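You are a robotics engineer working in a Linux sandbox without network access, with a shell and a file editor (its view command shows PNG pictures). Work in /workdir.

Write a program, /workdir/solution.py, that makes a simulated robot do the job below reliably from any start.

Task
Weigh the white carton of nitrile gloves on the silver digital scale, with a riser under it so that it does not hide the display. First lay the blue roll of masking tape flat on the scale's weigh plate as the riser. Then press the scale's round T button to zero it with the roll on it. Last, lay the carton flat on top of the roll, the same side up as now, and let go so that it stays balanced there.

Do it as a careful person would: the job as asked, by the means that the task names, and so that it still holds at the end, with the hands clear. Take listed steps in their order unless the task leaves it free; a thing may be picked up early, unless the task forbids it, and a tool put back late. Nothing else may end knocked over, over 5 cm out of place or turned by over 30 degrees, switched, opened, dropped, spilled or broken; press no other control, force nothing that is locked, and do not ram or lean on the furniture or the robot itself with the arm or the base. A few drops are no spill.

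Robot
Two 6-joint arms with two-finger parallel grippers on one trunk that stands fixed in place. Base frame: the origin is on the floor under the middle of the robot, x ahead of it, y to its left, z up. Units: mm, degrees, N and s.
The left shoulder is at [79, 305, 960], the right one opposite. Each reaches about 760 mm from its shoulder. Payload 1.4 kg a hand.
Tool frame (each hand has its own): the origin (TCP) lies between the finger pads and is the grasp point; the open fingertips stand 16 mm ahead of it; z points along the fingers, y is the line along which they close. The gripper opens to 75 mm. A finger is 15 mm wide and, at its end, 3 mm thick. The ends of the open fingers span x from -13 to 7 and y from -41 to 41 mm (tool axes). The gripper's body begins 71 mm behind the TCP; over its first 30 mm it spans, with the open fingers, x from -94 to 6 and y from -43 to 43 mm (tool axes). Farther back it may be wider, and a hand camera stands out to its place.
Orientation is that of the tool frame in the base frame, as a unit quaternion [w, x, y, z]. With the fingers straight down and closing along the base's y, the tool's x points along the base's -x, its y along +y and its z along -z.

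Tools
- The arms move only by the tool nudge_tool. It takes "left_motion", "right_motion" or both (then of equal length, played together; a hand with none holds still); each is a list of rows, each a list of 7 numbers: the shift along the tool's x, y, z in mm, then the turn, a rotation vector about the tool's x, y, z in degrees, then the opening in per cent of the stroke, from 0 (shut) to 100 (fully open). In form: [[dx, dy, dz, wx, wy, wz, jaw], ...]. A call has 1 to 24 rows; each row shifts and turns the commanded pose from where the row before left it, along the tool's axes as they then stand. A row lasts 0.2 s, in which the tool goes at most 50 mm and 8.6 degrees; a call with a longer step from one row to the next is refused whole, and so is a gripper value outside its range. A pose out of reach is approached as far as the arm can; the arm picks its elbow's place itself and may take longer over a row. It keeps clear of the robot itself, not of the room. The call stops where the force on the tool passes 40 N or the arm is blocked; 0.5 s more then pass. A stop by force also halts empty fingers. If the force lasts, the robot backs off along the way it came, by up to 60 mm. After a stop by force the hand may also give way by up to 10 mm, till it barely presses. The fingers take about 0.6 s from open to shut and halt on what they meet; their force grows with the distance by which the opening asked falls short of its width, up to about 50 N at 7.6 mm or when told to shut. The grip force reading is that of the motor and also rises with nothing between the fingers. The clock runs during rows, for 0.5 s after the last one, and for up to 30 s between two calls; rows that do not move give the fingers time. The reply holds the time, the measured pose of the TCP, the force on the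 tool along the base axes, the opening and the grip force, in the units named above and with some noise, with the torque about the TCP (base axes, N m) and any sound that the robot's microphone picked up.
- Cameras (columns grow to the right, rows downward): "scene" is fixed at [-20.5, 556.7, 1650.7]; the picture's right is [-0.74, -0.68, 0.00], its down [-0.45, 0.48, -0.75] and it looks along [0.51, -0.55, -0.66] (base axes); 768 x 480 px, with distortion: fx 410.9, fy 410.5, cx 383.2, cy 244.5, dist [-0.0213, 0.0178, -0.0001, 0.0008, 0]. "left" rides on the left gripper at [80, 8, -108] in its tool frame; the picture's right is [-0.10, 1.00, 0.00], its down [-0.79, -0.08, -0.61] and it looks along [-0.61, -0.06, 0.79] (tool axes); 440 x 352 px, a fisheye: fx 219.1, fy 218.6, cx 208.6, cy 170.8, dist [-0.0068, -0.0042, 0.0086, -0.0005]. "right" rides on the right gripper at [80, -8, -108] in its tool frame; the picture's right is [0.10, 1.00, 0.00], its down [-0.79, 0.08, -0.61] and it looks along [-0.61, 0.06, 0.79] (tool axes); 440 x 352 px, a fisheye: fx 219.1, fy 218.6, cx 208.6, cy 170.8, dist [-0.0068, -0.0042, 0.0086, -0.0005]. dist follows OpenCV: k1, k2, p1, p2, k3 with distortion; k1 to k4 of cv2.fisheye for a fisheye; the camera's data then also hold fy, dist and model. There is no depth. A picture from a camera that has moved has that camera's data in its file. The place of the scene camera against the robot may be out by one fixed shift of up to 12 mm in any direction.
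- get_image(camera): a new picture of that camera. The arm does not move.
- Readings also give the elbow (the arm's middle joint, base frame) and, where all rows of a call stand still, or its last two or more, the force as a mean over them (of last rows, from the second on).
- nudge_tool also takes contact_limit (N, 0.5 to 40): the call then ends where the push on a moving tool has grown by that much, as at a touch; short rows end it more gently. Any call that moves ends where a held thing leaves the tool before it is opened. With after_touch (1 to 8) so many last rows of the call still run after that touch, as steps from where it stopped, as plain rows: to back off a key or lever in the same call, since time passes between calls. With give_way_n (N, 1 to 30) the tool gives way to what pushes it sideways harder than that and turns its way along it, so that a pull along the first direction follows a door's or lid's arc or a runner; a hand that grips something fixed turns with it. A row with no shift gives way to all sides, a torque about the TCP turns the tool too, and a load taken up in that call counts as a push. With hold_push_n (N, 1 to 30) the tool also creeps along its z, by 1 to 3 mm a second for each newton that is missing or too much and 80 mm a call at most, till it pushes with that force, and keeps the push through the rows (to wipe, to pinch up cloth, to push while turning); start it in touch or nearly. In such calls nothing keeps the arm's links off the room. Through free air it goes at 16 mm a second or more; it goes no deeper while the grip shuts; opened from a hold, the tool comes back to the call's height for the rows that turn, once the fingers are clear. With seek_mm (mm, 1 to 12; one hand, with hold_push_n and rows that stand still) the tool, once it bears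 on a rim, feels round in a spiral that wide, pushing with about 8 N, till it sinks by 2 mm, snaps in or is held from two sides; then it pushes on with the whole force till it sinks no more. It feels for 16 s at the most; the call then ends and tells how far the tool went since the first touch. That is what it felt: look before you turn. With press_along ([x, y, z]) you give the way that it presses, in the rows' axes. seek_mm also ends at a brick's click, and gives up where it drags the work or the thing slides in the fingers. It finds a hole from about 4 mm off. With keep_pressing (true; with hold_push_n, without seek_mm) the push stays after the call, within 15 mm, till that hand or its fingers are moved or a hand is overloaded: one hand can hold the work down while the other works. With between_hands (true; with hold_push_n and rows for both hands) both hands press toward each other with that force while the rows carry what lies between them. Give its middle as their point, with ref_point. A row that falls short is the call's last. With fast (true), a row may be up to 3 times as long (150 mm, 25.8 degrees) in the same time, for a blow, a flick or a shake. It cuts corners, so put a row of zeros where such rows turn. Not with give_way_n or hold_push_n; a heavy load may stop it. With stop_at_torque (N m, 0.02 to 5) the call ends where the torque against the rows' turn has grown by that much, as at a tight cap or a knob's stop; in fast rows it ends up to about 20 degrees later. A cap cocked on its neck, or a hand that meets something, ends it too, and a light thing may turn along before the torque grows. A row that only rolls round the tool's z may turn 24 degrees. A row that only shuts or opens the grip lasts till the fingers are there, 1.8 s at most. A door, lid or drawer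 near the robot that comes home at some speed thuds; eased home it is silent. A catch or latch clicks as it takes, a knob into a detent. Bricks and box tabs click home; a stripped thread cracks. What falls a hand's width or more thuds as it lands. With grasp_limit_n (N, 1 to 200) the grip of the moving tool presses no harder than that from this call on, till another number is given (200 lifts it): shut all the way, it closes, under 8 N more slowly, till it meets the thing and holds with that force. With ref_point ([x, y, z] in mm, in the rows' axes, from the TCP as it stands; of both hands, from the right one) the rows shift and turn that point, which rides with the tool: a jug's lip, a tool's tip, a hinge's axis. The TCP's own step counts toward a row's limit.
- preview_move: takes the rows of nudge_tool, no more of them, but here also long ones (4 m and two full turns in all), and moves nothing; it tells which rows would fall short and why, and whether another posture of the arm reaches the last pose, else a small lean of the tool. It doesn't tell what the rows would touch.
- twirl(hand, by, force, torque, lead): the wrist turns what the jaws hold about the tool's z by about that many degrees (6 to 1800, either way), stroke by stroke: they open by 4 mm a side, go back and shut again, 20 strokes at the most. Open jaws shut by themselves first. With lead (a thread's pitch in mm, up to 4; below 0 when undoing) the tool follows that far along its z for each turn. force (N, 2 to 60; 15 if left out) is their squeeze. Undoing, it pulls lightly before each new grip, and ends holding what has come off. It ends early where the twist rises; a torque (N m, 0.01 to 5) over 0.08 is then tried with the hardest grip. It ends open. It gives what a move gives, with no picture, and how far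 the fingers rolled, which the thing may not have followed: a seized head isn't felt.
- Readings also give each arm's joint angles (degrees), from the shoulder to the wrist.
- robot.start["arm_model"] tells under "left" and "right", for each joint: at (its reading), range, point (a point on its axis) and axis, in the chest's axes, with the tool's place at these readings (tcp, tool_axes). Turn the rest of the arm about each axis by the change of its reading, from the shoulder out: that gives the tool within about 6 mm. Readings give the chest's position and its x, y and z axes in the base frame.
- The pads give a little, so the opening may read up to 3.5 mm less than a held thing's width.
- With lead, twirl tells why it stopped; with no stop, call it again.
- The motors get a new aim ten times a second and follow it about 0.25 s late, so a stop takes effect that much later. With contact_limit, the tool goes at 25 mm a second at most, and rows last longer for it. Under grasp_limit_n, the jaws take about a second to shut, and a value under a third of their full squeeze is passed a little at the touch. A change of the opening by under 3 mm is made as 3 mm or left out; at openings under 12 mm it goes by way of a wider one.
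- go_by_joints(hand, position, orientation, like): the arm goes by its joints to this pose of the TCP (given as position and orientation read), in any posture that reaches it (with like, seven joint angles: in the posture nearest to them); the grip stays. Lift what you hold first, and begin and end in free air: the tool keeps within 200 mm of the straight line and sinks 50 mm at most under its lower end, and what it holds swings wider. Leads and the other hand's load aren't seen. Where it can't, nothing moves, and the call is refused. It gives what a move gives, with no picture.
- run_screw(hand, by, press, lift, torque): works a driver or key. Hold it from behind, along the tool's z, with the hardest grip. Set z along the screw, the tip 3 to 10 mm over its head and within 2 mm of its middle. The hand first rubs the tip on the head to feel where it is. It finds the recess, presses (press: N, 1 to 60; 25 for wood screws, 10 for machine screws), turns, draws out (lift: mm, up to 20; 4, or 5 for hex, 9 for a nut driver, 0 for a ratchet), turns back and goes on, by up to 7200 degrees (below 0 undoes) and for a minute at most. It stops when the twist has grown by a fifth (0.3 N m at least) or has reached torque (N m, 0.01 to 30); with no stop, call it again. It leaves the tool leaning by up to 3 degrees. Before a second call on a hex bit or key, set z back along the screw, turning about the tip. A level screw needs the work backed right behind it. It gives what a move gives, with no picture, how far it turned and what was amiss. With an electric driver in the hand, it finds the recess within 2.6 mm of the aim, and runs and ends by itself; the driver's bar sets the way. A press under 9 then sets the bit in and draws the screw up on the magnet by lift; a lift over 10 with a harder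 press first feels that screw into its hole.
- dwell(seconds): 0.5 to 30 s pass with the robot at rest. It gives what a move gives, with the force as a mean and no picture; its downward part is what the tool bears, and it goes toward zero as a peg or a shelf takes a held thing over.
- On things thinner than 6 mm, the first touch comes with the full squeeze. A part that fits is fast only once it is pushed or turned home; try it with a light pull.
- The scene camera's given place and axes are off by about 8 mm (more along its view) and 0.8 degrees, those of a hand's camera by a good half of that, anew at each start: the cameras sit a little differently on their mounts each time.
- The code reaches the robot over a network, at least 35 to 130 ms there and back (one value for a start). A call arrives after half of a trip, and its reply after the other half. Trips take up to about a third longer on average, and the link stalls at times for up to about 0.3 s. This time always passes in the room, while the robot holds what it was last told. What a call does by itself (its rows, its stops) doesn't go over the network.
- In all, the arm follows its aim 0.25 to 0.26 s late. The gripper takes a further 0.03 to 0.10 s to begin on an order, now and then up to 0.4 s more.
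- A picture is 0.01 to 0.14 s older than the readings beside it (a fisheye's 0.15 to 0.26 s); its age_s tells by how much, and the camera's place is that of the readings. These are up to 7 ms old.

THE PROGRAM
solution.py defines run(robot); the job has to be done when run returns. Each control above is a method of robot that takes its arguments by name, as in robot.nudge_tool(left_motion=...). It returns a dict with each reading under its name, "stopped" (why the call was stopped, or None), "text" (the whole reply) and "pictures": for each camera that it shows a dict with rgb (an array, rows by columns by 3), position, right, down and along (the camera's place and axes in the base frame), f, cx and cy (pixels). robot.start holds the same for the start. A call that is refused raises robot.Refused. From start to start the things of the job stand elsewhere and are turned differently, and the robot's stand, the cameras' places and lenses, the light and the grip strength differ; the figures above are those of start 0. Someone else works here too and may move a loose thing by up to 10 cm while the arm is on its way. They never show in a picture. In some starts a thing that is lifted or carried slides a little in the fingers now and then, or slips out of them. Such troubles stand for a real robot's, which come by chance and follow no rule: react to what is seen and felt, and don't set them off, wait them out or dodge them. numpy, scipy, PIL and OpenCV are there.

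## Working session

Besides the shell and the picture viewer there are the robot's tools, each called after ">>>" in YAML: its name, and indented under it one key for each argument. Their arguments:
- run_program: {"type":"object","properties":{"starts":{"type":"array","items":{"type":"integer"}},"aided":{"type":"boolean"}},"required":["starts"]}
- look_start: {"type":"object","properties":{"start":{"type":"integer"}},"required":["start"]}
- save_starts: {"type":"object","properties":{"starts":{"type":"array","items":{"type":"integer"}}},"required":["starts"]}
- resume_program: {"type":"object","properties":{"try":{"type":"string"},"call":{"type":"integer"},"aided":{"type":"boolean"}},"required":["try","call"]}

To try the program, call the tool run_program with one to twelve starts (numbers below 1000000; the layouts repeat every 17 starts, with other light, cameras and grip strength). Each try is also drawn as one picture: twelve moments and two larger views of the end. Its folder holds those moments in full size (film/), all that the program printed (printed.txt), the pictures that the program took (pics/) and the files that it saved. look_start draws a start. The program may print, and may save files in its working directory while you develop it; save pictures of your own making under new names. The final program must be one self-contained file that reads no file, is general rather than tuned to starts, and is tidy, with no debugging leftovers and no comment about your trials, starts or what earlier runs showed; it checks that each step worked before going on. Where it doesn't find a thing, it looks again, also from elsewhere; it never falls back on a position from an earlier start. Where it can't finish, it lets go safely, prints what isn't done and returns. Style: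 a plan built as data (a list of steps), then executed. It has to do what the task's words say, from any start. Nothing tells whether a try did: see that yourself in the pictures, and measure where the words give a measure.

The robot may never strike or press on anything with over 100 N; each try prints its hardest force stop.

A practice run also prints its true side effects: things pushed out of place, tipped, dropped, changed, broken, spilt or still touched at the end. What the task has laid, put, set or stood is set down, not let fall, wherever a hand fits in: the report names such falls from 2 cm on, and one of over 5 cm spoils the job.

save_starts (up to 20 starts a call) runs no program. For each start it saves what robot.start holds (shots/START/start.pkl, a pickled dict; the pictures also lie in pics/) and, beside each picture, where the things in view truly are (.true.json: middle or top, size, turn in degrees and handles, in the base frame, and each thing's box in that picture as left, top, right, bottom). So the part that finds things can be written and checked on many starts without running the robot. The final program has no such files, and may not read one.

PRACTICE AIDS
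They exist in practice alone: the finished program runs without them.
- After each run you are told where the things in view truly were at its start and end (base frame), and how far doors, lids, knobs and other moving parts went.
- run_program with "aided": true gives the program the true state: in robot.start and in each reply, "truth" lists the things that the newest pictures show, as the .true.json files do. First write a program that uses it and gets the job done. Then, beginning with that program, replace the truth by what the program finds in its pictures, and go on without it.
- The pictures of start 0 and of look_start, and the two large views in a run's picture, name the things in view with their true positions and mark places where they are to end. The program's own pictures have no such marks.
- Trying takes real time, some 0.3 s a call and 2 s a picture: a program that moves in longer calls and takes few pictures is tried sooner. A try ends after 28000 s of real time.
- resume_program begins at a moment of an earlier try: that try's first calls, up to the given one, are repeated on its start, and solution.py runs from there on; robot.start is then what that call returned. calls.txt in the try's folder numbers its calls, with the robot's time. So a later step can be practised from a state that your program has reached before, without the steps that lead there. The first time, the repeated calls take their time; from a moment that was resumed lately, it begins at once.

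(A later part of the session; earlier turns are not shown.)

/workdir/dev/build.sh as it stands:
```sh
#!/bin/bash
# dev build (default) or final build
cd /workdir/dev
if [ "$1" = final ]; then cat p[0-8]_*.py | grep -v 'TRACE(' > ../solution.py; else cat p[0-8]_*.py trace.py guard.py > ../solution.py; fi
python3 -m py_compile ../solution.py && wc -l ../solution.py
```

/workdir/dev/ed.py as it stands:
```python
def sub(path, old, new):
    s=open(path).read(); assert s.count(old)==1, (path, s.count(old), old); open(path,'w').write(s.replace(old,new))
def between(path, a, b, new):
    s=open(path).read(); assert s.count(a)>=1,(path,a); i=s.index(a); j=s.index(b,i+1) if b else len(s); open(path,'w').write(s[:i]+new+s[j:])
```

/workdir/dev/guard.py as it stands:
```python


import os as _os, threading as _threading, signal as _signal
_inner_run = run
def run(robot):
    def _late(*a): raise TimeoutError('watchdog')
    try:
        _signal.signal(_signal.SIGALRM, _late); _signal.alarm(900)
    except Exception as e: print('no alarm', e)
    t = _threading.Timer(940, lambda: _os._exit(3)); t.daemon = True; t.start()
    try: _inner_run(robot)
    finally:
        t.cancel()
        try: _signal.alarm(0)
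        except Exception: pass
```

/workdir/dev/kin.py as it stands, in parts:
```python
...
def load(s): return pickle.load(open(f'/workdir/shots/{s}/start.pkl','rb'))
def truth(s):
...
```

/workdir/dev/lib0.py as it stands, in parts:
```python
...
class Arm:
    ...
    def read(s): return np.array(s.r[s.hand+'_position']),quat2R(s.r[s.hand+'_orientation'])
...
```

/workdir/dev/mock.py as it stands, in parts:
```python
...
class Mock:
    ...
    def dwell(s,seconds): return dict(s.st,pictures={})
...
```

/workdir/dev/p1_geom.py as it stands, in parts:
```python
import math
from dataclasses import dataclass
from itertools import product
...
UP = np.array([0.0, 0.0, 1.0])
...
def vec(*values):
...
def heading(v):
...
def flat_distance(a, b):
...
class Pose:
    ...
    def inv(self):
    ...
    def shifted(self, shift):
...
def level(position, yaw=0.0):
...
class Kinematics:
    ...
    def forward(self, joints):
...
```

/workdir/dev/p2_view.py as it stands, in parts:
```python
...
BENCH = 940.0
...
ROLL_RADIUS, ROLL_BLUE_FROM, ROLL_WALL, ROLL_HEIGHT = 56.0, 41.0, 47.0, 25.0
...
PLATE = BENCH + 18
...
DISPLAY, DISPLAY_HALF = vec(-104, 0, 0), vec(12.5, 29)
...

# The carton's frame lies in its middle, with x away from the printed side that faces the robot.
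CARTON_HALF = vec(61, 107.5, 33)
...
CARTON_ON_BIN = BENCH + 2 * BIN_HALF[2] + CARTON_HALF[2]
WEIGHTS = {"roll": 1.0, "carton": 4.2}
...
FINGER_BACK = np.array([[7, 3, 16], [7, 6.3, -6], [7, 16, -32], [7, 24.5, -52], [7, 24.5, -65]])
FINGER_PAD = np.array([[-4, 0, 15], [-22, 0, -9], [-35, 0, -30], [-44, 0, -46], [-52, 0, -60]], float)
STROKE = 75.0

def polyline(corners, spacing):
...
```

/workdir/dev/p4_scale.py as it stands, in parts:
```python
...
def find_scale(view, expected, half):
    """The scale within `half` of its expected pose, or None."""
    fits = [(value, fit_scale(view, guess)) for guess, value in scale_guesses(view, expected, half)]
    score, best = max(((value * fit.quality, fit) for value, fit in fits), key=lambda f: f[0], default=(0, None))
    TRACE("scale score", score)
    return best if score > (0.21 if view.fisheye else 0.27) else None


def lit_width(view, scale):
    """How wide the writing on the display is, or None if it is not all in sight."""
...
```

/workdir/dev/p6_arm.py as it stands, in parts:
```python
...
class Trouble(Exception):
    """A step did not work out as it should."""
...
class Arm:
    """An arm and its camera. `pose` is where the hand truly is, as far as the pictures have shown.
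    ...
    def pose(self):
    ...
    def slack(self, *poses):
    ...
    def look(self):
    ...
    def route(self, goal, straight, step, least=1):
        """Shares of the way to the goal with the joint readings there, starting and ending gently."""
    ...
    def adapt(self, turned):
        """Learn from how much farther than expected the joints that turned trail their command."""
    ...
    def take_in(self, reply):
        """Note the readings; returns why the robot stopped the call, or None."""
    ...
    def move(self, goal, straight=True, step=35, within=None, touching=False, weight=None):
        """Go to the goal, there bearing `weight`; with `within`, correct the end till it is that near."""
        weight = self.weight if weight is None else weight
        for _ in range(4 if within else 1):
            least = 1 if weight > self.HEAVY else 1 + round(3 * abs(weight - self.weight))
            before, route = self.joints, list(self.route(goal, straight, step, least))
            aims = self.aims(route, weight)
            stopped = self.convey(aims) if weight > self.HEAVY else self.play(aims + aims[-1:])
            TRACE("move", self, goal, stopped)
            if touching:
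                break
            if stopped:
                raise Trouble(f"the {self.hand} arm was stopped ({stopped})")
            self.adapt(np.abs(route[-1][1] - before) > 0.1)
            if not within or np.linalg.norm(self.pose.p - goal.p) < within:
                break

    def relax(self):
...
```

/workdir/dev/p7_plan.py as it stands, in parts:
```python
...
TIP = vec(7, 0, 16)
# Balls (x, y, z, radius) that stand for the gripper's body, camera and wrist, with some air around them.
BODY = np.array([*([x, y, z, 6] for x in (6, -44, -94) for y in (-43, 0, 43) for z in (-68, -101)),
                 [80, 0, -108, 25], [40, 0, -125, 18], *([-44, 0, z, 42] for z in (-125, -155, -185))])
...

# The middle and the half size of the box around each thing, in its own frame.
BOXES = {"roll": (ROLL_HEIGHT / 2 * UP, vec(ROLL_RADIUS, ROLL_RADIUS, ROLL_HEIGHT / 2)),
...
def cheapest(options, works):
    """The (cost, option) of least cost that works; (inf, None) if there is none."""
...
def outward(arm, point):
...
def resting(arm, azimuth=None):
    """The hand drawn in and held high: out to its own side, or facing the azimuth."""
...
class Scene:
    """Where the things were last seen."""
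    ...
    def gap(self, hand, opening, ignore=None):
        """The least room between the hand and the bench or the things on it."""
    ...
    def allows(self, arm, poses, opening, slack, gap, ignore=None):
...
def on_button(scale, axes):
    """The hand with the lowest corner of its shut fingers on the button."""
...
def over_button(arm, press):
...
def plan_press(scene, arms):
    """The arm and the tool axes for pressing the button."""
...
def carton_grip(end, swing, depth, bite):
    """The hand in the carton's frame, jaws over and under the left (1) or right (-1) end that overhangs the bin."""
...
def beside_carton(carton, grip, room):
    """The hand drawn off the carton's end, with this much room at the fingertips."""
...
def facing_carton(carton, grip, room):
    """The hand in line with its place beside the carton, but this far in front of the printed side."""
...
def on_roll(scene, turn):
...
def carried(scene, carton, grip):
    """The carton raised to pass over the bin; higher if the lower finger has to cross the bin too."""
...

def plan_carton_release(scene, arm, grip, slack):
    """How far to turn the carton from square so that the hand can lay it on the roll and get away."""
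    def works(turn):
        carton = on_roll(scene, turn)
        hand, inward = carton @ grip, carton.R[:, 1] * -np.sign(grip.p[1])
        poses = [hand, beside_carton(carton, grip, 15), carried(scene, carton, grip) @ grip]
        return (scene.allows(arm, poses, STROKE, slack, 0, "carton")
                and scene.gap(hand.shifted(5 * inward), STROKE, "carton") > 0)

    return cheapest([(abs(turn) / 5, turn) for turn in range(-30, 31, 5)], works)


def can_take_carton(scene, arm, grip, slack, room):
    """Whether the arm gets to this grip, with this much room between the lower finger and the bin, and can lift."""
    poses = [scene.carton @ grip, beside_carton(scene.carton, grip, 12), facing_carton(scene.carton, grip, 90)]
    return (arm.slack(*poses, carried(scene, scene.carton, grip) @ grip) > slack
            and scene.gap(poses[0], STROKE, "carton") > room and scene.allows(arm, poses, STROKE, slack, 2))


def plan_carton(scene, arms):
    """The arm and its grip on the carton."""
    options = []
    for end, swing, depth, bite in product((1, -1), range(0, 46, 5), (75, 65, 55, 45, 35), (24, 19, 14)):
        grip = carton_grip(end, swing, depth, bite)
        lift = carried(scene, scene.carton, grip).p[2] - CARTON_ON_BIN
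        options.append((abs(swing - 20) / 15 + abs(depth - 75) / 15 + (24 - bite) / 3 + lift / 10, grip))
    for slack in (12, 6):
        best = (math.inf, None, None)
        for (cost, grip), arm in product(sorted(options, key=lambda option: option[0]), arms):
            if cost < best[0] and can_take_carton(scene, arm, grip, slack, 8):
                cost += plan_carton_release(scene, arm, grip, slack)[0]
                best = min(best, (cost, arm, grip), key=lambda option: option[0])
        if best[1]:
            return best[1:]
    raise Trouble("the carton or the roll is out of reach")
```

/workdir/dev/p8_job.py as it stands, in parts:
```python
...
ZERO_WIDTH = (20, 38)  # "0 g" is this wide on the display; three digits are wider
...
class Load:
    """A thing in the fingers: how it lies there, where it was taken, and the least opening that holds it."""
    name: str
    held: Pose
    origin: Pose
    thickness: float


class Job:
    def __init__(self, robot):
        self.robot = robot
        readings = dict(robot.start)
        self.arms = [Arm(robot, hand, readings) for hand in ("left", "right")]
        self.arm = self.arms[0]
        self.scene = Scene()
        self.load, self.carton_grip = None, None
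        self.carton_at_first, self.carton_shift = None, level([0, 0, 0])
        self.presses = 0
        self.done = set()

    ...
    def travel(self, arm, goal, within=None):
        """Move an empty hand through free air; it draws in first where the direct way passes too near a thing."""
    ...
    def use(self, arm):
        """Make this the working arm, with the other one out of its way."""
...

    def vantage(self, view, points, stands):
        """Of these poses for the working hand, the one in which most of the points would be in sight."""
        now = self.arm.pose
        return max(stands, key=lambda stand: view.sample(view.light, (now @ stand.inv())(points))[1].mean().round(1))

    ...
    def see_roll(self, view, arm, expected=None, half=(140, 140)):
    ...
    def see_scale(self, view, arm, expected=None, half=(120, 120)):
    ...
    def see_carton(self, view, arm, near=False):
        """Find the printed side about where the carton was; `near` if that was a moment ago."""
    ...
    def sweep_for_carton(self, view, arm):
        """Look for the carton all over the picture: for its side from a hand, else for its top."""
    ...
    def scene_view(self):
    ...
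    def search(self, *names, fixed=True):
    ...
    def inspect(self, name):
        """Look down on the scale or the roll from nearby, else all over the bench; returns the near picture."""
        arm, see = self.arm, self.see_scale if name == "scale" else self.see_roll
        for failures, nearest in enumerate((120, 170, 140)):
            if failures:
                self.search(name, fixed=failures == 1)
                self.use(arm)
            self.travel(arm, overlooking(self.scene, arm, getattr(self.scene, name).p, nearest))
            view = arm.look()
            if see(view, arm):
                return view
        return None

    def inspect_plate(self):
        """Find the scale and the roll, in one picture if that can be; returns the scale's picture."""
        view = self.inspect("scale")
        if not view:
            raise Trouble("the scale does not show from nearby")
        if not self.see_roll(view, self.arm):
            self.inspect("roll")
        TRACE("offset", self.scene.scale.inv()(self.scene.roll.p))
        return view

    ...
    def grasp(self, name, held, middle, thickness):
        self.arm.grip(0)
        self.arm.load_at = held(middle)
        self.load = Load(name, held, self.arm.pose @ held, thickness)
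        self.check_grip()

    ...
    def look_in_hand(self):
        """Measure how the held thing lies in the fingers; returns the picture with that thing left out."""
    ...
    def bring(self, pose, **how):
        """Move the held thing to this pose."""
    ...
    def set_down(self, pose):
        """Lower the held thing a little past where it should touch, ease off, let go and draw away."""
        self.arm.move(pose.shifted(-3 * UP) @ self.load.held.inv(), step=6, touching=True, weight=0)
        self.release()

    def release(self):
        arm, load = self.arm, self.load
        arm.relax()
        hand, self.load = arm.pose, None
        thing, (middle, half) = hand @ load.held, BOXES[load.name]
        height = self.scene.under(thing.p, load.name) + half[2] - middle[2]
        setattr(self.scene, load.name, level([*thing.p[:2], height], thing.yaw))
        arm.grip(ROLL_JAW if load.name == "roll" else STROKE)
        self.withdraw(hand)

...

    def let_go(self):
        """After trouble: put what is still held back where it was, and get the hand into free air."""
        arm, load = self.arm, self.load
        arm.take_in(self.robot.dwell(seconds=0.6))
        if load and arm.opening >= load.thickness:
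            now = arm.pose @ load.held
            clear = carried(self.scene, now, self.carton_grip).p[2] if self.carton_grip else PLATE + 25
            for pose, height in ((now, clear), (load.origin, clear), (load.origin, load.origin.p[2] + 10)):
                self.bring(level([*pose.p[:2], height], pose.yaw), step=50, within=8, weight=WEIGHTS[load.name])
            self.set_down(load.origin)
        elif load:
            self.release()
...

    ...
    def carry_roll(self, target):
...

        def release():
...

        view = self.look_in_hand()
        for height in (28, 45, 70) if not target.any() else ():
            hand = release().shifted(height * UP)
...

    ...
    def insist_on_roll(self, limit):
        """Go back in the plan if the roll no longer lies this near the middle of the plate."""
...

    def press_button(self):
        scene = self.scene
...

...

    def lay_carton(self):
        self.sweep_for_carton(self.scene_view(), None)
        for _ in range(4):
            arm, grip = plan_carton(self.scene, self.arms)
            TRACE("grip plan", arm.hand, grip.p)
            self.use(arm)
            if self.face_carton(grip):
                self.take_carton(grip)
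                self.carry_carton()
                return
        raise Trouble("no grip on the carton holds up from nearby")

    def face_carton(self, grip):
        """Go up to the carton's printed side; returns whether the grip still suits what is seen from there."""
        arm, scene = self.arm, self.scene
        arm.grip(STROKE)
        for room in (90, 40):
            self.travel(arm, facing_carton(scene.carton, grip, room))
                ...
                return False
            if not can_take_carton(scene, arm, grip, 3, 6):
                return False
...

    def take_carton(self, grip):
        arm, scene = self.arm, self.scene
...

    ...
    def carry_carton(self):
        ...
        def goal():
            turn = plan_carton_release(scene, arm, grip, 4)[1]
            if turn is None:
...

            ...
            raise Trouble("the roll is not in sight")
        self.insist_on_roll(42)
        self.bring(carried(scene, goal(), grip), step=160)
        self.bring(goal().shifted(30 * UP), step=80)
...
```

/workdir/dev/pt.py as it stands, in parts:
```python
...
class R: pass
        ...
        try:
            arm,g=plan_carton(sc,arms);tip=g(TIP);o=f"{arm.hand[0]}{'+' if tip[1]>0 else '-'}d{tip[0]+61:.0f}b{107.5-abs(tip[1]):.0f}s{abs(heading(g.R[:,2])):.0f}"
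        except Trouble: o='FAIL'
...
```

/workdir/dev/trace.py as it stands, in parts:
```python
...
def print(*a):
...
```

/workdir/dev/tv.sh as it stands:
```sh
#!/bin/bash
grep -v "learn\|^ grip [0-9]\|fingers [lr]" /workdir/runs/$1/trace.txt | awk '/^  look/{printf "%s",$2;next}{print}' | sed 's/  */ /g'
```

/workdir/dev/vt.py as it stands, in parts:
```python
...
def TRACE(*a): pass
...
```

```bash
cd /workdir/dev; grep -h "scale score" ../runs/021_start{25,26,28,31,33}/trace.txt | awk '{printf "%s ",$3}'; echo; ./tv.sh 021_start26 | sed -n '/STEP lay the roll/,/STEP zero/p' | cut -c1-130 | grep -v "^ t[0-9]* [lr] .*w[0-9.]* $"
```

```text
0.66 0.49 0.39 0.51 0.43 0.42 0.35 0.42 0.45 0.6 0.46 0.46 0.32 0.43 0.56 0.4 0.56 0.53 0.52 0.48 0.53 0.56 0.57 0.52 0.38 0.42 0.45 0.51 0.46 0.5 0.48 0.57 0.4 0.41 0.39 0.45 0.33 0.28 0.44 0.46 0.66 0.39 0.37 0.37 0.44 0.4 0.35 0.41 0.44 
STEP lay the roll on the weigh plate real 25
#0 found roll [618.7 188.6 928.4] [1.4 1.1 -0] q1.00
#1 scale score 0.46
 found scale [576.3 -64.9 959] [0.6 0.7 -2.7] q0.84
 take RollTake(side=1, tilt=45, yaw=-11.716359023693466, lean=0)
#2 found roll [625.9 187.7 940.2] [0.8 -0.5 -0] q1.00
#3 found roll [625.7 187.7 942.3] [0.4 0 -0] q0.99
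#4 found roll [627.3 187.1 940.2] [0.1 -0 0] q1.00
#5 found roll [626.9 187 940.7] [-0.4 2.8 -0] q0.64
#6 held roll [603.8 192.6 982.1] moved [-1.1 2.6 3.9] [-0.6 1.7 -0] q0.53 w 19.4
 t38 l [557 -24 1005] err [37.4 160.5 1.8] [-0.6 0.6 7.9] sl21 w0.0 stopped in row 8 (left hand): the held thing left the tool; th
## While trying to lay the roll on the weigh plate: the left arm was stopped (stopped in row 8 (left hand): the held thing left th
## This has not worked yet: lay the roll on the weigh plate.
 t42 l [595 136 1007] err [0 0 0] [0 0 0] sl50 w0.0 relax 
STEP lay the roll on the weigh plate real 80
#7 found roll [599.1 108.2 937] [-0 -0.3 -0] q1.00
#8 scale score 0.46
 found scale [582.6 -70.5 960.3] [-0.2 0.4 -2.4] q0.83
 take RollTake(side=1, tilt=45, yaw=-19.55428408750804, lean=0)
#9 found roll [603.2 113.1 940.6] [0.1 -0.7 0] q0.97
#10 found roll [700.7 91.1 940.1] [0.2 -0.8 -0] q0.97
 take RollTake(side=1, tilt=49, yaw=11.939767348935106, lean=16)
#11 found roll [697.1 92 941] [0.1 -0.3 0] q0.95
#12 found roll [697.4 94.4 940.5] [-1 1 0] q0.68
#13 held roll [679 92.5 984.1] moved [2.5 1.3 -12.6] [9 2.1 0] q0.95 w 19.1
#14 held roll [541.4 -64 993.1] moved [-2.4 3.7 3.3] [-1.4 -0.7 -0] q0.84 w 18.5
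 scale score 0.32
 found scale [588.5 -65.8 957.7] [0.8 -0.1 -1.8] q0.73
#15 held roll [582 -65.6 982.4] moved [0.4 -1.2 -0.4] [-0.4 0.7 -0] q0.78 w 18.5
 t84 l [609 -26 986] err [0 0 0] [0 0 0] sl7 w18.5 relax 
#16 scale score 0.43
 found scale [581 -69 956.2] [0.6 1.4 -2.9] q0.77
 found roll [593.3 -82.5 955.7] [-1.6 -0.7 0] q0.99
 offset [11.36 -11.07 -3.74]
## This has not worked yet: lay the roll on the weigh plate.
 t95 l [417 53 1092] err [0 0 0] [0 0 0] sl11 w47.5 relax 
STEP lay the roll on the weigh plate real 179
#17 found roll [588.1 -63.6 944.4] [-0.2 0.5 -0] q0.97
#18 scale score 0.56
 found scale [582.2 -57.2 955.4] [1 1.5 0.8] q0.83
 take RollTake(side=-1, tilt=40, yaw=24.152193454586733, lean=0)
#19 found roll [592.1 -68.6 962.4] [0.2 -1 -0] q0.95
#20 found roll [589.9 -69.6 961.5] [-0 -0.4 0] q0.97
#21 found roll [590.3 -68.8 958.8] [-0.1 -0.2 -0] q0.99
#22 found roll [590.3 -67.9 958.5] [-0.1 0 0] q0.93
#23 held roll [571.3 -75.1 998.2] moved [2 0.7 2.1] [0.6 0.3 -0] q1.00 w 17.6
#24 held roll [541.4 -101.2 977.7] moved [-0.1 -0.1 0] [-0.2 -0 -0] q1.00 w 17.6
 scale score 0.4
 found scale [586.9 -60.5 956.6] [0 0.6 -0.1] q0.85
#25 held roll [580 -61.1 981.8] moved [-0 0.1 -0] [0.1 0 -0] q1.00 w 17.5
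 t130 r [605 -105 980] err [0 0 0] [0 0 0] sl24 w17.5 relax 
#26 scale score 0.56
 found scale [586.3 -59.2 950.2] [0.7 2.1 0.6] q0.86
 found roll [597 -60.5 958.6] [0.3 -1.9 -0] q0.94
 offset [3.76 0.58 0.06]
STEP zero the scale with its T button real 241
```

```bash
cd /workdir/dev; python3 - <<'E'
from ed import *
sub('p4_scale.py','score > (0.21 if view.fisheye else 0.27)','score > 0.27')
sub('p2_view.py','''STROKE = 75.0''','''FINGER_FLANK = np.array([[-13, 3, 16], [-24, 6.3, -6], [-48, 16, -32], [-80, 24.5, -52], [-94, 24.5, -65]])
STROKE = 75.0''')
between('p7_plan.py','BODY = np.array(','# The middle and the half size','''BODY = np.array([*([x, y, z, 4] for x in np.linspace(6, -94, 9) for y in (-43, 0, 43) for z in (-71, -86, -101)),
                 [80, 0, -108, 25], [40, 0, -125, 18], *([-44, 0, z, 42] for z in (-125, -155, -185))])
FINGER = np.vstack([polyline(line, 10) for line in (FINGER_BACK, FINGER_BACK * [1, 0, 1], FINGER_PAD, FINGER_FLANK,
                                                    [FINGER_BACK[3], FINGER_FLANK[3]])])

''')
between('p7_plan.py','def plan_carton_release(','def can_take_carton(','''def plan_carton_release(scene, arm, grip, spare):
    """How far to turn the carton from square so that the hand can lay it on the roll and get away.

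    `spare` is asked both of the joints and of the room beside the bin.
    """
    def works(turn):
        carton = on_roll(scene, turn)
        hand, inward = carton @ grip, carton.R[:, 1] * -np.sign(grip.p[1])
        poses = [hand, beside_carton(carton, grip, 15), carried(scene, carton, grip) @ grip]
        return (Scene(bin=scene.bin).allows(arm, poses, STROKE, spare, spare)
                and min(scene.gap(pose, STROKE, "carton") for pose in (*poses, hand.shifted(5 * inward))) > 0)

    return cheapest([(abs(turn) / 5, turn) for turn in range(-30, 31, 5)], works)


''')
between('p7_plan.py','def plan_carton(scene, arms):',None,'''def plan_carton(scene, arms, failures):
    """The arm and its grip on the carton: rather the first arm, and rather not a hand and end that have failed."""
    options = []
    for (rank, arm), end in product(enumerate(arms), (1, -1)):
        for swing, depth, bite in product(range(0, 46, 5), (75, 65, 55, 45, 35), (24, 19, 14)):
            grip = carton_grip(end, swing, depth, bite)
            lift = carried(scene, scene.carton, grip).p[2] - CARTON_ON_BIN
            options.append((abs(swing - 20) / 15 + (75 - depth) / 15 + (24 - bite) / 3 + lift / 10
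                            + rank + 3 * failures.count((arm, end)), arm, grip))
    for spare in (12, 7):
        best = (math.inf, None, None)
        for cost, arm, grip in sorted(options, key=lambda option: option[0]):
            if cost < best[0] and can_take_carton(scene, arm, grip, spare, 8):
                cost += plan_carton_release(scene, arm, grip, spare)[0]
                best = min(best, (cost, arm, grip), key=lambda option: option[0])
        if best[1]:
            return best[1:]
    raise Trouble("the carton or the roll is out of reach")
''')
sub('p6_arm.py','''            self.adapt(np.abs(route[-1][1] - before) > 0.1)
            if not within or np.linalg.norm(self.pose.p - goal.p) < within:
                break
''','''            miss = np.linalg.norm(self.pose.p - goal.p)
            if miss > 35:
                raise Trouble(f"the {self.hand} hand was held up on its way")
            self.adapt(np.abs(route[-1][1] - before) > 0.1)
            if not within or miss < within:
                break
''')
sub('p8_job.py','''            if see(view, arm):
                return view
        return None
''','''            if see(view, arm):
                return view
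            if name == "scale" and self.see_roll(view, arm) and self.display_is_covered():
                break
        return None

    def display_is_covered(self):
        return flat_distance(self.scene.roll.p, self.scene.scale(DISPLAY)) < ROLL_RADIUS + DISPLAY_HALF[1]
''')
sub('p8_job.py','''returns the scale's picture."""
        view = self.inspect("scale")
        if not view:
            raise Trouble("the scale does not show from nearby")
        if not self.see_roll(view, self.arm):''','''returns the scale's picture, if any."""
        view = self.inspect("scale")
        if not (view and self.see_roll(view, self.arm)):''')
sub('p8_job.py','''        self.arm.move(pose.shifted(-3 * UP) @ self.load.held.inv(), step=6, touching=True, weight=0)
        self.release()
''','''        arm, load = self.arm, self.load
        arm.move(pose.shifted(-3 * UP) @ load.held.inv(), step=6, touching=True, weight=0)
        if arm.opening >= load.thickness and (arm.pose @ load.held).p[2] > pose.p[2] + 15:
            raise Trouble(f"the {load.name} did not get down")
        self.release()
''')
between('p8_job.py','    def press_button(self):','    # The carton','''    def watch_button(self, half):
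        """Find the scale from where the hand is, else see whether the roll has shifted; returns the picture or None."""
        view = self.arm.look()
        if self.see_scale(view, self.arm, half=half):
            return view
        if self.see_roll(view, self.arm):
            self.insist_on_roll(25)
        return None

    def press_button(self):
        scene = self.scene
        arm, axes = plan_press(scene, self.by_preference())
        self.use(arm)
        arm.grip(0)
        self.travel(arm, over_button(arm, on_button(scene.scale, axes)))
        if not self.watch_button((120, 120)):
            self.inspect_plate()
            self.insist_on_roll(20)
            self.travel(arm, over_button(arm, on_button(scene.scale, axes)))
        for height in (28, 14):
            arm.move(on_button(scene.scale, axes).shifted(height * UP), step=20, within=2)
            self.watch_button((25, 25))
        press = on_button(scene.scale, axes)
        arm.move(press.shifted(9 * UP), step=8, within=2)
        self.vain_presses, arm.heard = self.vain_presses + 1, ""
        arm.move(press.shifted(-(8 + 4 * self.vain_presses) * UP), step=5, touching=True)
        TRACE("snap", arm)
        arm.move(press.shifted(25 * UP), step=15)
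        arm.move(over_button(arm, press))

    def display_shows_zero(self):
        """Read the display; only if it cannot be read does the button's click have to do."""
        widths = [lit_width(view, self.scene.scale) for look in (lambda: self.watch_button((120, 120)), self.inspect_plate)
                  if (view := look())]
        TRACE("width", widths, self.arm.heard)
        self.insist_on_roll(20)
        legible = [width for width in widths if width and width > ZERO_WIDTH[0]]
        zero = legible[0] < ZERO_WIDTH[1] if legible else "click" in self.arm.heard
        self.vain_presses *= not zero
        return zero

''')
sub('p8_job.py','self.presses = 0','self.vain_presses, self.vain_grips = 0, []')
sub('p8_job.py','''    def vantage(self''','''    def by_preference(self):
        return sorted(self.arms, key=lambda arm: arm is not self.arm)

    def vantage(self''')
between('p8_job.py','    def lay_carton(self):','    def face_carton(','''    def lay_carton(self):
        self.sweep_for_carton(self.scene_view(), None)
        for _ in range(6):
            arm, grip = plan_carton(self.scene, self.by_preference(), self.vain_grips)
            TRACE("grip plan", arm.hand, grip.p, heading(grip.R[:, 2]))
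            if arm is not self.arm:
                self.use(arm)
                self.inspect_plate()
                self.insist_on_roll(20)
            elif self.face_carton(grip):
                self.vain_grips.append((arm, np.sign(grip.p[1])))
                self.take_carton(grip)
                self.carry_carton()
                return
        raise Trouble("no grip on the carton holds up from nearby")

''')
sub('p8_job.py','''            if not can_take_carton(scene, arm, grip, 3, 6):''','''            if not can_take_carton(scene, arm, grip, 4, 6) or plan_carton_release(scene, arm, grip, 6)[1] is None:''')
sub('p8_job.py','''        view = self.look_in_hand()
        for spread in''','''        view, roll = self.look_in_hand(), scene.roll
        for spread in''')
sub('p8_job.py','''        self.insist_on_roll(42)
''','''        self.insist_on_roll(32)
        scene.scale = scene.scale.shifted((scene.roll.p - roll.p) * [1, 1, 0])
''')
sub('p8_job.py','plan_carton_release(scene, arm, grip, 4)','plan_carton_release(scene, arm, grip, 2)')
s=open('pt.py').read().replace('plan_carton(sc,arms)','plan_carton(sc,arms,[])').replace("heading(g.R[:,2])):.0f}\"","heading(g.R[:,2])):.0f}t{plan_carton_release(sc,arm,g,12)[1]}\"");open('pt.py','w').write(s)
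E
timeout 550 python3 pt.py
```

```text
0 (0,-0,-0)l+d75b24s20t0[0.0] (-44,14,25)l+d75b24s25t0[0.0] (10,10,3)l+d75b24s20t0[0.0] (39,14,-30)l+d45b24s10t0[0.1] (32,-21,14)r-d35b14s5t-5[1.9] (-29,16,2)l+d75b24s20t0[0.1] (-18,-3,-28)l+d35b19s20t0[0.3]
1 (-0,0,0)l+d75b24s20t0[0.1] (10,-5,30)r-d35b19s10t-5[1.3] (43,8,9)l+d75b24s35t0[0.1] (17,-5,-22)l+d45b19s20t0[0.2] (20,1,-11)l+d55b24s20t0[0.1] (-1,17,26)l+d75b24s20t0[0.1] (-13,3,-11)l+d65b24s20t0[0.1]
2 (0,-0,-0)l+d75b24s20t0[0.1] (35,-12,7)FAIL[2.8] (-37,15,17)l+d75b24s20t0[0.0] (-23,17,-26)l+d75b24s20t0[0.0] (-15,-15,-3)FAIL[4.4] (27,-12,-27)r+d35b14s5t0[1.0] (-9,-13,-25)FAIL[1.9]
3 (0,-0,0)l+d75b24s20t0[0.0] (-27,19,-8)l+d75b24s20t0[0.0] (-36,6,26)l+d75b24s25t0[0.0] (-5,20,-0)l+d75b24s20t0[0.0] (-7,5,30)l+d75b24s30t0[0.0] (40,-2,15)l+d65b19s30t0[0.1] (-0,1,17)l+d75b24s20t0[0.0]
4 (-0,0,0)l+d75b24s20t0[0.0] (39,-17,14)r-d35b19s10t-5[0.8] (38,21,-29)l+d35b24s15t0[0.1] (33,21,27)l+d75b24s30t0[0.0] (-32,21,23)l+d75b24s30t0[0.0] (29,-1,-16)l+d45b24s20t0[0.1] (27,19,-14)l+d75b24s20t0[0.0]
5 (0,-0,0)l+d75b24s20t0[0.0] (-41,10,7)l+d75b24s20t0[0.0] (-42,10,-29)l+d55b24s20t0[0.1] (23,1,26)l+d75b19s30t0[0.1] (-39,15,-26)l+d75b24s20t0[0.1] (-14,-3,28)l+d75b14s30t0[0.3] (6,-11,-15)r-d65b24s15t-5[0.4]
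6 (0,-0,-0)l+d75b24s20t0[0.1] (-19,4,3)l+d75b24s20t0[0.1] (28,3,-13)l+d35b24s5t-5[0.2] (-8,14,8)l+d75b24s20t0[0.0] (41,-6,3)l+d45b14s20t0[0.3] (8,15,-21)l+d35b24s10t0[0.1] (-8,18,-27)l+d35b24s10t0[0.1]
7 (0,-0,0)l+d75b24s20t0[0.0] (-44,-6,-25)l+d35b19s20t0[0.2] (14,-10,12)l+d75b14s20t0[0.2] (40,-16,22)r-d45b24s10t0[0.4] (-40,-5,-4)l+d55b19s20t0[0.1] (-1,21,17)l+d75b24s20t0[0.0] (-17,-10,22)r-d55b19s5t0[0.6]
8 (0,0,-0)l+d75b24s20t0[0.0] (45,-8,-19)l+d35b19s20t0[0.2] (34,14,10)l+d75b24s35t0[0.0] (41,19,15)l+d75b24s35t0[0.0] (32,-11,-22)l+d35b14s20t0[0.4] (15,9,-20)l+d75b24s20t0[0.0] (-9,18,4)l+d75b24s20t0[0.0]
9 (0,-0,0)r+d75b24s15t0[0.0] (2,-18,29)r-d35b24s0t5[0.6] (6,-22,16)r-d35b24s10t0[0.7] (43,4,-11)r+d75b24s20t5[0.1] (-28,8,-18)r+d65b24s15t0[0.1] (7,4,28)r+d75b24s30t15[0.2] (-38,-0,15)r+d75b24s15t0[0.0]
10 (-0,-0,-0)l+d75b24s20t0[0.0] (20,-18,-6)r-d35b19s10t-5[1.0] (34,-1,25)l+d75b19s30t0[0.1] (24,18,-22)l+d65b24s10t0[0.0] (-38,-19,22)r-d45b14s0tNone[1.1] (12,-0,-20)l+d45b24s20t0[0.1] (16,-8,13)l+d75b14s20t0[0.1]
11 (-0,0,0)r+d75b24s15t10[0.3] (-37,3,-18)r+d35b24s10t0[0.4] (28,-0,29)r+d75b19s35t25[0.8] (-29,20,18)l+d75b24s30t0[0.1] (-2,14,6)r+d75b24s15t10[0.5] (14,18,-26)FAIL[1.4] (30,-5,-10)r-d55b24s20t0[0.3]
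12 (0,0,-0)l+d75b24s20t0[0.0] (-7,17,-25)l+d75b24s20t0[0.0] (19,13,18)l+d75b24s20t0[0.0] (-16,13,-16)l+d75b24s20t0[0.0] (-12,-4,2)l+d75b19s20t0[0.1] (-35,-4,-30)l+d35b19s20t0[0.2] (22,15,-22)l+d75b24s20t0[0.0]
13 (0,0,0)l+d75b24s20t0[0.0] (31,-3,29)l+d75b14s30t0[0.2] (43,0,15)l+d55b19s25t0[0.1] (37,-1,22)l+d75b19s35t0[0.1] (18,-9,16)l+d75b14s20t0[0.1] (6,-18,-7)r-d75b24s20t-10[0.3] (-38,-1,-4)l+d75b19s20t0[0.1]
14 (-0,0,-0)r+d75b24s15t0[0.1] (39,8,19)r+d55b24s25t5[0.2] (36,4,-28)r+d45b24s15t0[0.1] (19,3,20)r+d75b24s20t5[0.1] (3,14,30)r+d65b24s30t10[0.3] (-13,-14,-6)FAIL[2.5] (23,-3,5)r+d65b19s20t5[0.2]
15 (-0,0,-0)l+d55b24s20t0[0.0] (-28,16,4)l+d75b24s20t0[0.0] (-1,18,-25)r+d65b24s5t-5[0.1] (18,-8,-19)r-d65b24s20t-5[0.3] (16,-6,-10)r-d65b24s10t0[0.2] (40,-13,1)r-d75b24s25t-10[0.4] (-43,-15,23)r-d65b24s10t0[0.3]
16 (0,0,-0)r-d45b24s20t-10[1.5] (5,-21,13)r-d45b24s20t-10[0.6] (20,6,7)r-d45b19s10t-5[1.1] (-38,-11,4)r-d45b24s20t-10[1.0] (-10,22,25)l+d65b24s45t0[0.1] (-31,4,12)l+d55b24s30t0[0.1] (-33,-8,13)r-d45b24s20t-10[1.0]
```

```bash
cd /workdir/dev; python3 - <<'E'
from ed import *
between('p7_plan.py','def can_take_carton(',None,'''def squared(scene):
    return level([*scene.bin.p[:2], CARTON_ON_BIN], scene.bin.yaw)


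@dataclass
class CartonTake:
    """A grip on the carton, to carry it to the roll or else just to set it square on the bin for a better grip."""
    arm: Arm
    grip: Pose
    squaring: bool

    def reaches(self, scene, spare):
        arm, grip = self.arm, self.grip
        poses = [scene.carton @ grip, beside_carton(scene.carton, grip, 12), facing_carton(scene.carton, grip, 90)]
        return (arm.slack(*poses, carried(scene, scene.carton, grip) @ grip) > spare
                and scene.gap(poses[0], STROKE, "carton") > min(spare, 8) and scene.allows(arm, poses, STROKE, spare, 2))

    def cost(self, scene, spare):
        if not self.reaches(scene, spare):
            return math.inf
        if self.squaring:
            return 0 if self.reaches(replace(scene, carton=squared(scene)), spare) else math.inf
        return plan_carton_release(scene, self.arm, self.grip, spare)[0]


def plan_carton(scene, arms, failures):
    """The best take, or None: rather by the first arm, and rather not by a hand and end that have failed."""
    options = []
    askew = flat_distance(scene.carton.p, scene.bin.p) > 10 or abs(scene.carton.yaw - scene.bin.yaw) > 6
    for (rank, arm), end, squaring in product(enumerate(arms), (1, -1), {False, askew}):
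        for swing, depth, bite in product(range(0, 46, 5), (75, 65, 55, 45, 35), (24, 19)):
            grip = carton_grip(end, swing, depth, bite)
            lift = carried(scene, scene.carton, grip).p[2] - CARTON_ON_BIN
            options.append((abs(swing - 20) / 15 + (75 - depth) / 15 + (24 - bite) / 3 + lift / 10 + 7 * squaring
                            + rank + 3 * failures.count((arm, end)), CartonTake(arm, grip, squaring)))
    best = (math.inf, None)
    for spare in (12, 7):
        for cost, take in sorted(options, key=lambda option: option[0]):
            cost += 12 - spare
            if cost < best[0]:
                best = min(best, (cost + take.cost(scene, spare), take), key=lambda option: option[0])
    return best[1]
''')
sub('p1_geom.py','import dataclass','import dataclass, replace')
between('p8_job.py','    def lay_carton(self):','    def take_carton(','''    def lay_carton(self):
        self.sweep_for_carton(self.scene_view(), None)
        for _ in range(8):
            take = plan_carton(self.scene, self.by_preference(), self.vain_grips)
            TRACE("grip plan", take and (take.arm.hand, take.grip(TIP).round(), round(heading(take.grip.R[:, 2])), take.squaring))
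            if not take:
                self.look_at_carton()
            elif take.arm is not self.arm and not take.squaring:
                self.use(take.arm)
                self.inspect_plate()
                self.insist_on_roll(20)
            elif self.face_carton(take):
                self.vain_grips.append((take.arm, np.sign(take.grip.p[1])))
                self.take_carton(take.grip)
                if not take.squaring:
                    return self.carry_carton()
                self.put_down(squared(self.scene))
                self.sweep_for_carton(self.scene_view(), None)
        raise Trouble("no grip on the carton is within reach")

    def look_at_carton(self):
        arm = self.arm
        self.travel(arm, resting(arm, heading(outward(arm, self.scene.carton.p))).shifted(40 * UP))
        if not self.see_carton(arm.look(), arm):
            self.search("carton")

    def face_carton(self, take):
        """Go up to the carton's printed side; returns whether the take still suits what is seen from there."""
        arm, scene = take.arm, self.scene
        self.use(arm)
        arm.grip(STROKE)
        for room in (90, 40):
            self.travel(arm, facing_carton(scene.carton, take.grip, room))
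            self.sweep_for_carton(self.scene_view(), None)
            if not self.see_carton(arm.look(), arm):
                self.search("carton")
                return False
            if math.isinf(take.cost(scene, 6)):
                return False
        return True

''')
between('p8_job.py','    def let_go(self):','        elif load:','''    def put_down(self, place):
        """Carry the held thing over whatever is in the way, and set it down at this place."""
        load = self.load
        now = self.arm.pose @ load.held
        clear = carried(self.scene, now, self.carton_grip).p[2] if self.carton_grip else PLATE + 25
        for pose, height, within in ((now, clear, 10), (place, clear, 5), (place, place.p[2] + 10, 4)):
            self.bring(level([*pose.p[:2], height], pose.yaw), step=50, within=within, weight=WEIGHTS[load.name])
        self.set_down(place)

    def let_go(self):
        """After trouble: put what is still held back where it was, and get the hand into free air."""
        arm, load = self.arm, self.load
        arm.take_in(self.robot.dwell(seconds=0.6))
        if load and arm.opening >= load.thickness:
            self.put_down(arm.kinematics.forward(load.first_joints + arm.offsets) @ load.first_held)
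''')
between('p8_job.py','    """A thing in the fingers:','class Job','''    """A thing in the fingers: how it lies there, the least opening that holds it, and how it was taken."""
    name: str
    held: Pose
    thickness: float
    first_held: Pose
    first_joints: np.ndarray


''')
sub('p8_job.py','Load(name, held, self.arm.pose @ held, thickness)','Load(name, held, thickness, held, self.arm.joints)')
E
cat > pt.py <<'E'
from vt import *
rng=np.random.default_rng(int(sys.argv[1]) if len(sys.argv)>1 else 0);mode=sys.argv[2] if len(sys.argv)>2 else 'moved'
class R: pass
for s in (range(17) if mode=='moved' else (2,6,9,11,13,14,15,16)):
    r=R();r.start=load(s);arms=[Arm(r,h,dict(r.start)) for h in('left','right')]
    T=truth(s);c=vec(*T['box of nitrile gloves']['centre']);b=T['digital scale tare button']['centre']
    out=[]
    for k in range(7):
        scale=level([b[0]+104,b[1]+55,PLATE])
        if mode=='moved': d=vec(rng.uniform(-45,45),rng.uniform(-22,22),0)*(k>0);yaw=rng.uniform(-30,30)*(k>0);e=0*d
        else: d=e=vec(*rng.normal(0,15,2),0);yaw=0;scale=scale.shifted(vec(*rng.normal(0,7,2),0))
        sc=Scene(level(scale.p),scale,level(c+d,yaw),level([c[0]+e[0],c[1]+e[1],BENCH+62.5]));t=time.time()
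        k_=plan_carton(sc,arms,[])
        if k_:
            arm,g=k_.arm,k_.grip;tip=g(TIP);o=f"{arm.hand[0]}{'+' if tip[1]>0 else '-'}d{tip[0]+61:.0f}b{107.5-abs(tip[1]):.0f}s{abs(heading(g.R[:,2])):.0f}"+('SQ' if k_.squaring else f"t{plan_carton_release(sc,arm,g,12)[1]}")
        else: o='FAIL'
        out.append(f"({d[0]:.0f},{d[1]:.0f},{yaw:.0f}){o}[{time.time()-t:.0f}]")
    print(s,*out)
E
timeout 280 python3 pt.py 0 moved & timeout 280 python3 pt.py 1 frames > /tmp/f.txt; wait; cat /tmp/f.txt
```

```text
0 (0,-0,-0)l+d75b24s20t0[0] (-44,14,25)l+d75b24s25t0[0] (10,10,3)l+d75b24s20t0[0] (39,14,-30)l+d45b24s10t0[0] (32,-21,14)r-d75b24s20SQ[1] (-29,16,2)l+d75b24s20t0[0] (-18,-3,-28)l+d35b19s20t0[0]
1 (-0,0,0)l+d75b24s20t0[0] (10,-5,30)r-d35b19s10t-5[1] (43,8,9)l+d75b24s35t0[0] (17,-5,-22)l+d45b19s20t0[0] (20,1,-11)l+d55b24s20t0[0] (-1,17,26)l+d75b24s20t0[0] (-13,3,-11)l+d65b24s20t0[0]
2 (0,-0,-0)l+d75b24s20t0[0] (35,-12,7)r-d75b24s20SQ[1] (-37,15,17)l+d75b24s20t0[0] (-23,17,-26)l+d75b24s20t0[0] (-15,-15,-3)r-d75b24s20SQ[2] (27,-12,-27)r-d75b24s25SQ[1] (-9,-13,-25)r-d75b24s20SQ[1]
3 (0,-0,0)l+d75b24s20t0[0] (-27,19,-8)l+d75b24s20t0[0] (-36,6,26)l+d75b24s25t0[0] (-5,20,-0)l+d75b24s20t0[0] (-7,5,30)l+d75b24s30t0[0] (40,-2,15)l+d65b19s30t0[0] (-0,1,17)l+d75b24s20t0[0]
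4 (-0,0,0)l+d75b24s20t0[0] (39,-17,14)r-d35b19s10t-5[1] (38,21,-29)l+d35b24s15t0[0] (33,21,27)l+d75b24s30t0[0] (-32,21,23)l+d75b24s30t0[0] (29,-1,-16)l+d45b24s20t0[0] (27,19,-14)l+d75b24s20t0[0]
5 (0,-0,0)l+d75b24s20t0[0] (-41,10,7)l+d75b24s20t0[0] (-42,10,-29)l+d55b24s20t0[0] (23,1,26)l+d75b19s30t0[0] (-39,15,-26)l+d75b24s20t0[0] (-14,-3,28)r-d45b24s5t5[0] (6,-11,-15)r-d65b24s15t-5[0]
6 (0,-0,-0)l+d75b24s20t0[0] (-19,4,3)l+d75b24s20t0[0] (28,3,-13)l+d35b24s5t-5[0] (-8,14,8)l+d75b24s20t0[0] (41,-6,3)r-d45b24s25t0[0] (8,15,-21)l+d35b24s10t0[0] (-8,18,-27)l+d35b24s10t0[0]
7 (0,-0,0)l+d75b24s20t0[0] (-44,-6,-25)l+d35b19s20t0[0] (14,-10,12)r-d55b24s15t-5[1] (40,-16,22)r-d45b24s10t0[1] (-40,-5,-4)l+d55b19s20t0[0] (-1,21,17)l+d75b24s20t0[0] (-17,-10,22)r-d55b19s5t0[1]
8 (0,0,-0)l+d75b24s20t0[0] (45,-8,-19)l+d35b19s20t0[0] (34,14,10)l+d75b24s35t0[0] (41,19,15)l+d75b24s35t0[0] (32,-11,-22)r-d65b24s25SQ[2] (15,9,-20)l+d75b24s20t0[0] (-9,18,4)l+d75b24s20t0[0]
9 (0,-0,0)r+d75b24s15t0[0] (2,-18,29)r-d35b24s0t5[1] (6,-22,16)r-d35b24s10t0[1] (43,4,-11)r+d75b24s20t5[0] (-28,8,-18)r+d65b24s15t0[0] (7,4,28)r+d75b24s30t15[0] (-38,-0,15)r+d75b24s15t0[0]
10 (-0,-0,-0)l+d75b24s20t0[0] (20,-18,-6)r-d35b19s10t-5[1] (34,-1,25)l+d75b19s30t0[0] (24,18,-22)l+d65b24s10t0[0] (-38,-19,22)r-d75b19s0SQ[2] (12,-0,-20)l+d45b24s20t0[0] (16,-8,13)r-d35b19s10t-5[1]
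11 (-0,0,0)r+d75b24s15t10[0] (-37,3,-18)r+d35b24s10t0[0] (28,-0,29)r+d75b19s35t25[1] (-29,20,18)l+d75b24s30t0[0] (-2,14,6)r+d75b24s15t10[0] (14,18,-26)FAIL[2] (30,-5,-10)r-d55b24s20t0[0]
12 (0,0,-0)l+d75b24s20t0[0] (-7,17,-25)l+d75b24s20t0[0] (19,13,18)l+d75b24s20t0[0] (-16,13,-16)l+d75b24s20t0[0] (-12,-4,2)l+d75b19s20t0[0] (-35,-4,-30)l+d35b19s20t0[0] (22,15,-22)l+d75b24s20t0[0]
13 (0,0,0)l+d75b24s20t0[0] (31,-3,29)r-d35b24s0t5[0] (43,0,15)l+d55b19s25t0[0] (37,-1,22)l+d75b19s35t0[0] (18,-9,16)r-d65b24s15t-5[0] (6,-18,-7)r-d75b24s20t-10[0] (-38,-1,-4)l+d75b19s20t0[0]
14 (-0,0,-0)r+d75b24s15t0[0] (39,8,19)r+d55b24s25t5[0] (36,4,-28)r+d45b24s15t0[0] (19,3,20)r+d75b24s20t5[0] (3,14,30)r+d65b24s30t10[0] (-13,-14,-6)r-d75b24s20SQ[1] (23,-3,5)r+d65b19s20t5[0]
15 (-0,0,-0)l+d55b24s20t0[0] (-28,16,4)l+d75b24s20t0[0] (-1,18,-25)r+d65b24s5t-5[0] (18,-8,-19)r-d65b24s20t-5[0] (16,-6,-10)r-d65b24s10t0[0] (40,-13,1)r-d75b24s25t-10[0] (-43,-15,23)r-d65b24s10t0[0]
16 (0,0,-0)r-d45b24s20t-10[2] (5,-21,13)r-d45b24s20t-10[1] (20,6,7)r-d45b19s10t-5[1] (-38,-11,4)r-d45b24s20t-10[1] (-10,22,25)l+d65b24s45t0[0] (-31,4,12)l+d55b24s30t0[0] (-33,-8,13)r-d45b24s20t-10[1]
2 (5,12,0)l+d75b24s20t0[0] (14,7,0)l+d75b24s20t0[0] (5,4,0)l+d75b24s20t0[0] (-11,-2,0)l+d75b24s20t0[0] (1,-4,0)l+d75b24s20t0[0] (0,-4,0)l+d75b24s20t0[0] (-41,-28,0)l+d75b24s20t0[0]
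6 (3,3,0)l+d75b24s20t0[0] (-6,31,0)l+d75b24s20t0[0] (-8,-25,0)l+d65b24s20t0[0] (-18,-10,0)l+d75b24s20t0[0] (-1,1,0)l+d75b24s20t0[0] (9,13,0)l+d75b24s20t0[0] (11,-8,0)l+d65b24s15t0[0]
9 (14,-0,0)r+d75b24s15t0[0] (1,4,0)r+d75b24s15t0[0] (3,-7,0)r+d75b24s15t0[0] (-25,4,0)r+d75b24s15t0[0] (-12,11,0)r+d75b24s10t0[0] (-5,-22,0)r+d75b24s15t0[0] (12,3,0)r+d75b24s20t0[0]
11 (13,10,0)r-d75b24s20t0[0] (7,7,0)r-d75b24s15t0[0] (-1,-4,0)r+d75b24s15t10[0] (-2,0,0)r-d75b24s20t0[0] (-10,13,0)r+d75b24s15t10[0] (18,6,0)r+d65b24s15t5[0] (26,-2,0)r-d75b24s20t0[0]
13 (-3,13,0)l+d75b24s20t0[0] (-11,7,0)l+d75b24s20t0[0] (23,-23,0)l+d35b24s20t0[0] (38,-15,0)r-d75b24s20t0[0] (-13,-8,0)l+d75b24s20t0[0] (-6,4,0)l+d75b24s20t0[0] (-5,-14,0)l+d75b24s20t0[0]
14 (-16,22,0)r+d75b24s15t0[0] (8,-6,0)r+d75b24s10t0[0] (4,-17,0)r+d75b24s10t0[0] (-16,-14,0)r+d75b24s10t0[0] (-18,2,0)r+d75b24s15t0[0] (13,-4,0)r+d75b24s15t0[0] (11,10,0)r+d75b24s10t0[0]
15 (-9,-2,0)l+d65b24s20t0[0] (-0,3,0)l+d55b24s20t0[0] (-9,-18,0)l+d45b24s20t0[0] (7,2,0)l+d45b24s20t0[0] (13,-17,0)r+d75b24s10t0[0] (-23,3,0)l+d75b24s20t0[0] (14,-41,0)r+d75b24s10t0[0]
16 (17,3,0)r-d45b24s20t-10[1] (27,30,0)r-d75b24s15t-10[1] (-10,-0,0)r-d75b24s15t-10[1] (-15,-4,0)r-d75b19s25t-20[2] (-4,-8,0)r-d45b24s20t-10[2] (-7,-3,0)r-d45b24s20t-10[2] (-4,11,0)r-d35b19s10t-5[3]
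```

```bash
cd /workdir/dev; sed -i 's/vain_grips/tried_grips/g' p8_job.py; ./build.sh; timeout 250 python3 mock.py 1 | tail -3
```

```text
1770 ../solution.py
This has not worked yet: lay the roll on the weigh plate.
Not done: lay the roll on the weigh plate; zero the scale with its T button; lay the carton on the roll; take the hands clear.
MOCK done 1 263 calls 29.9s
```

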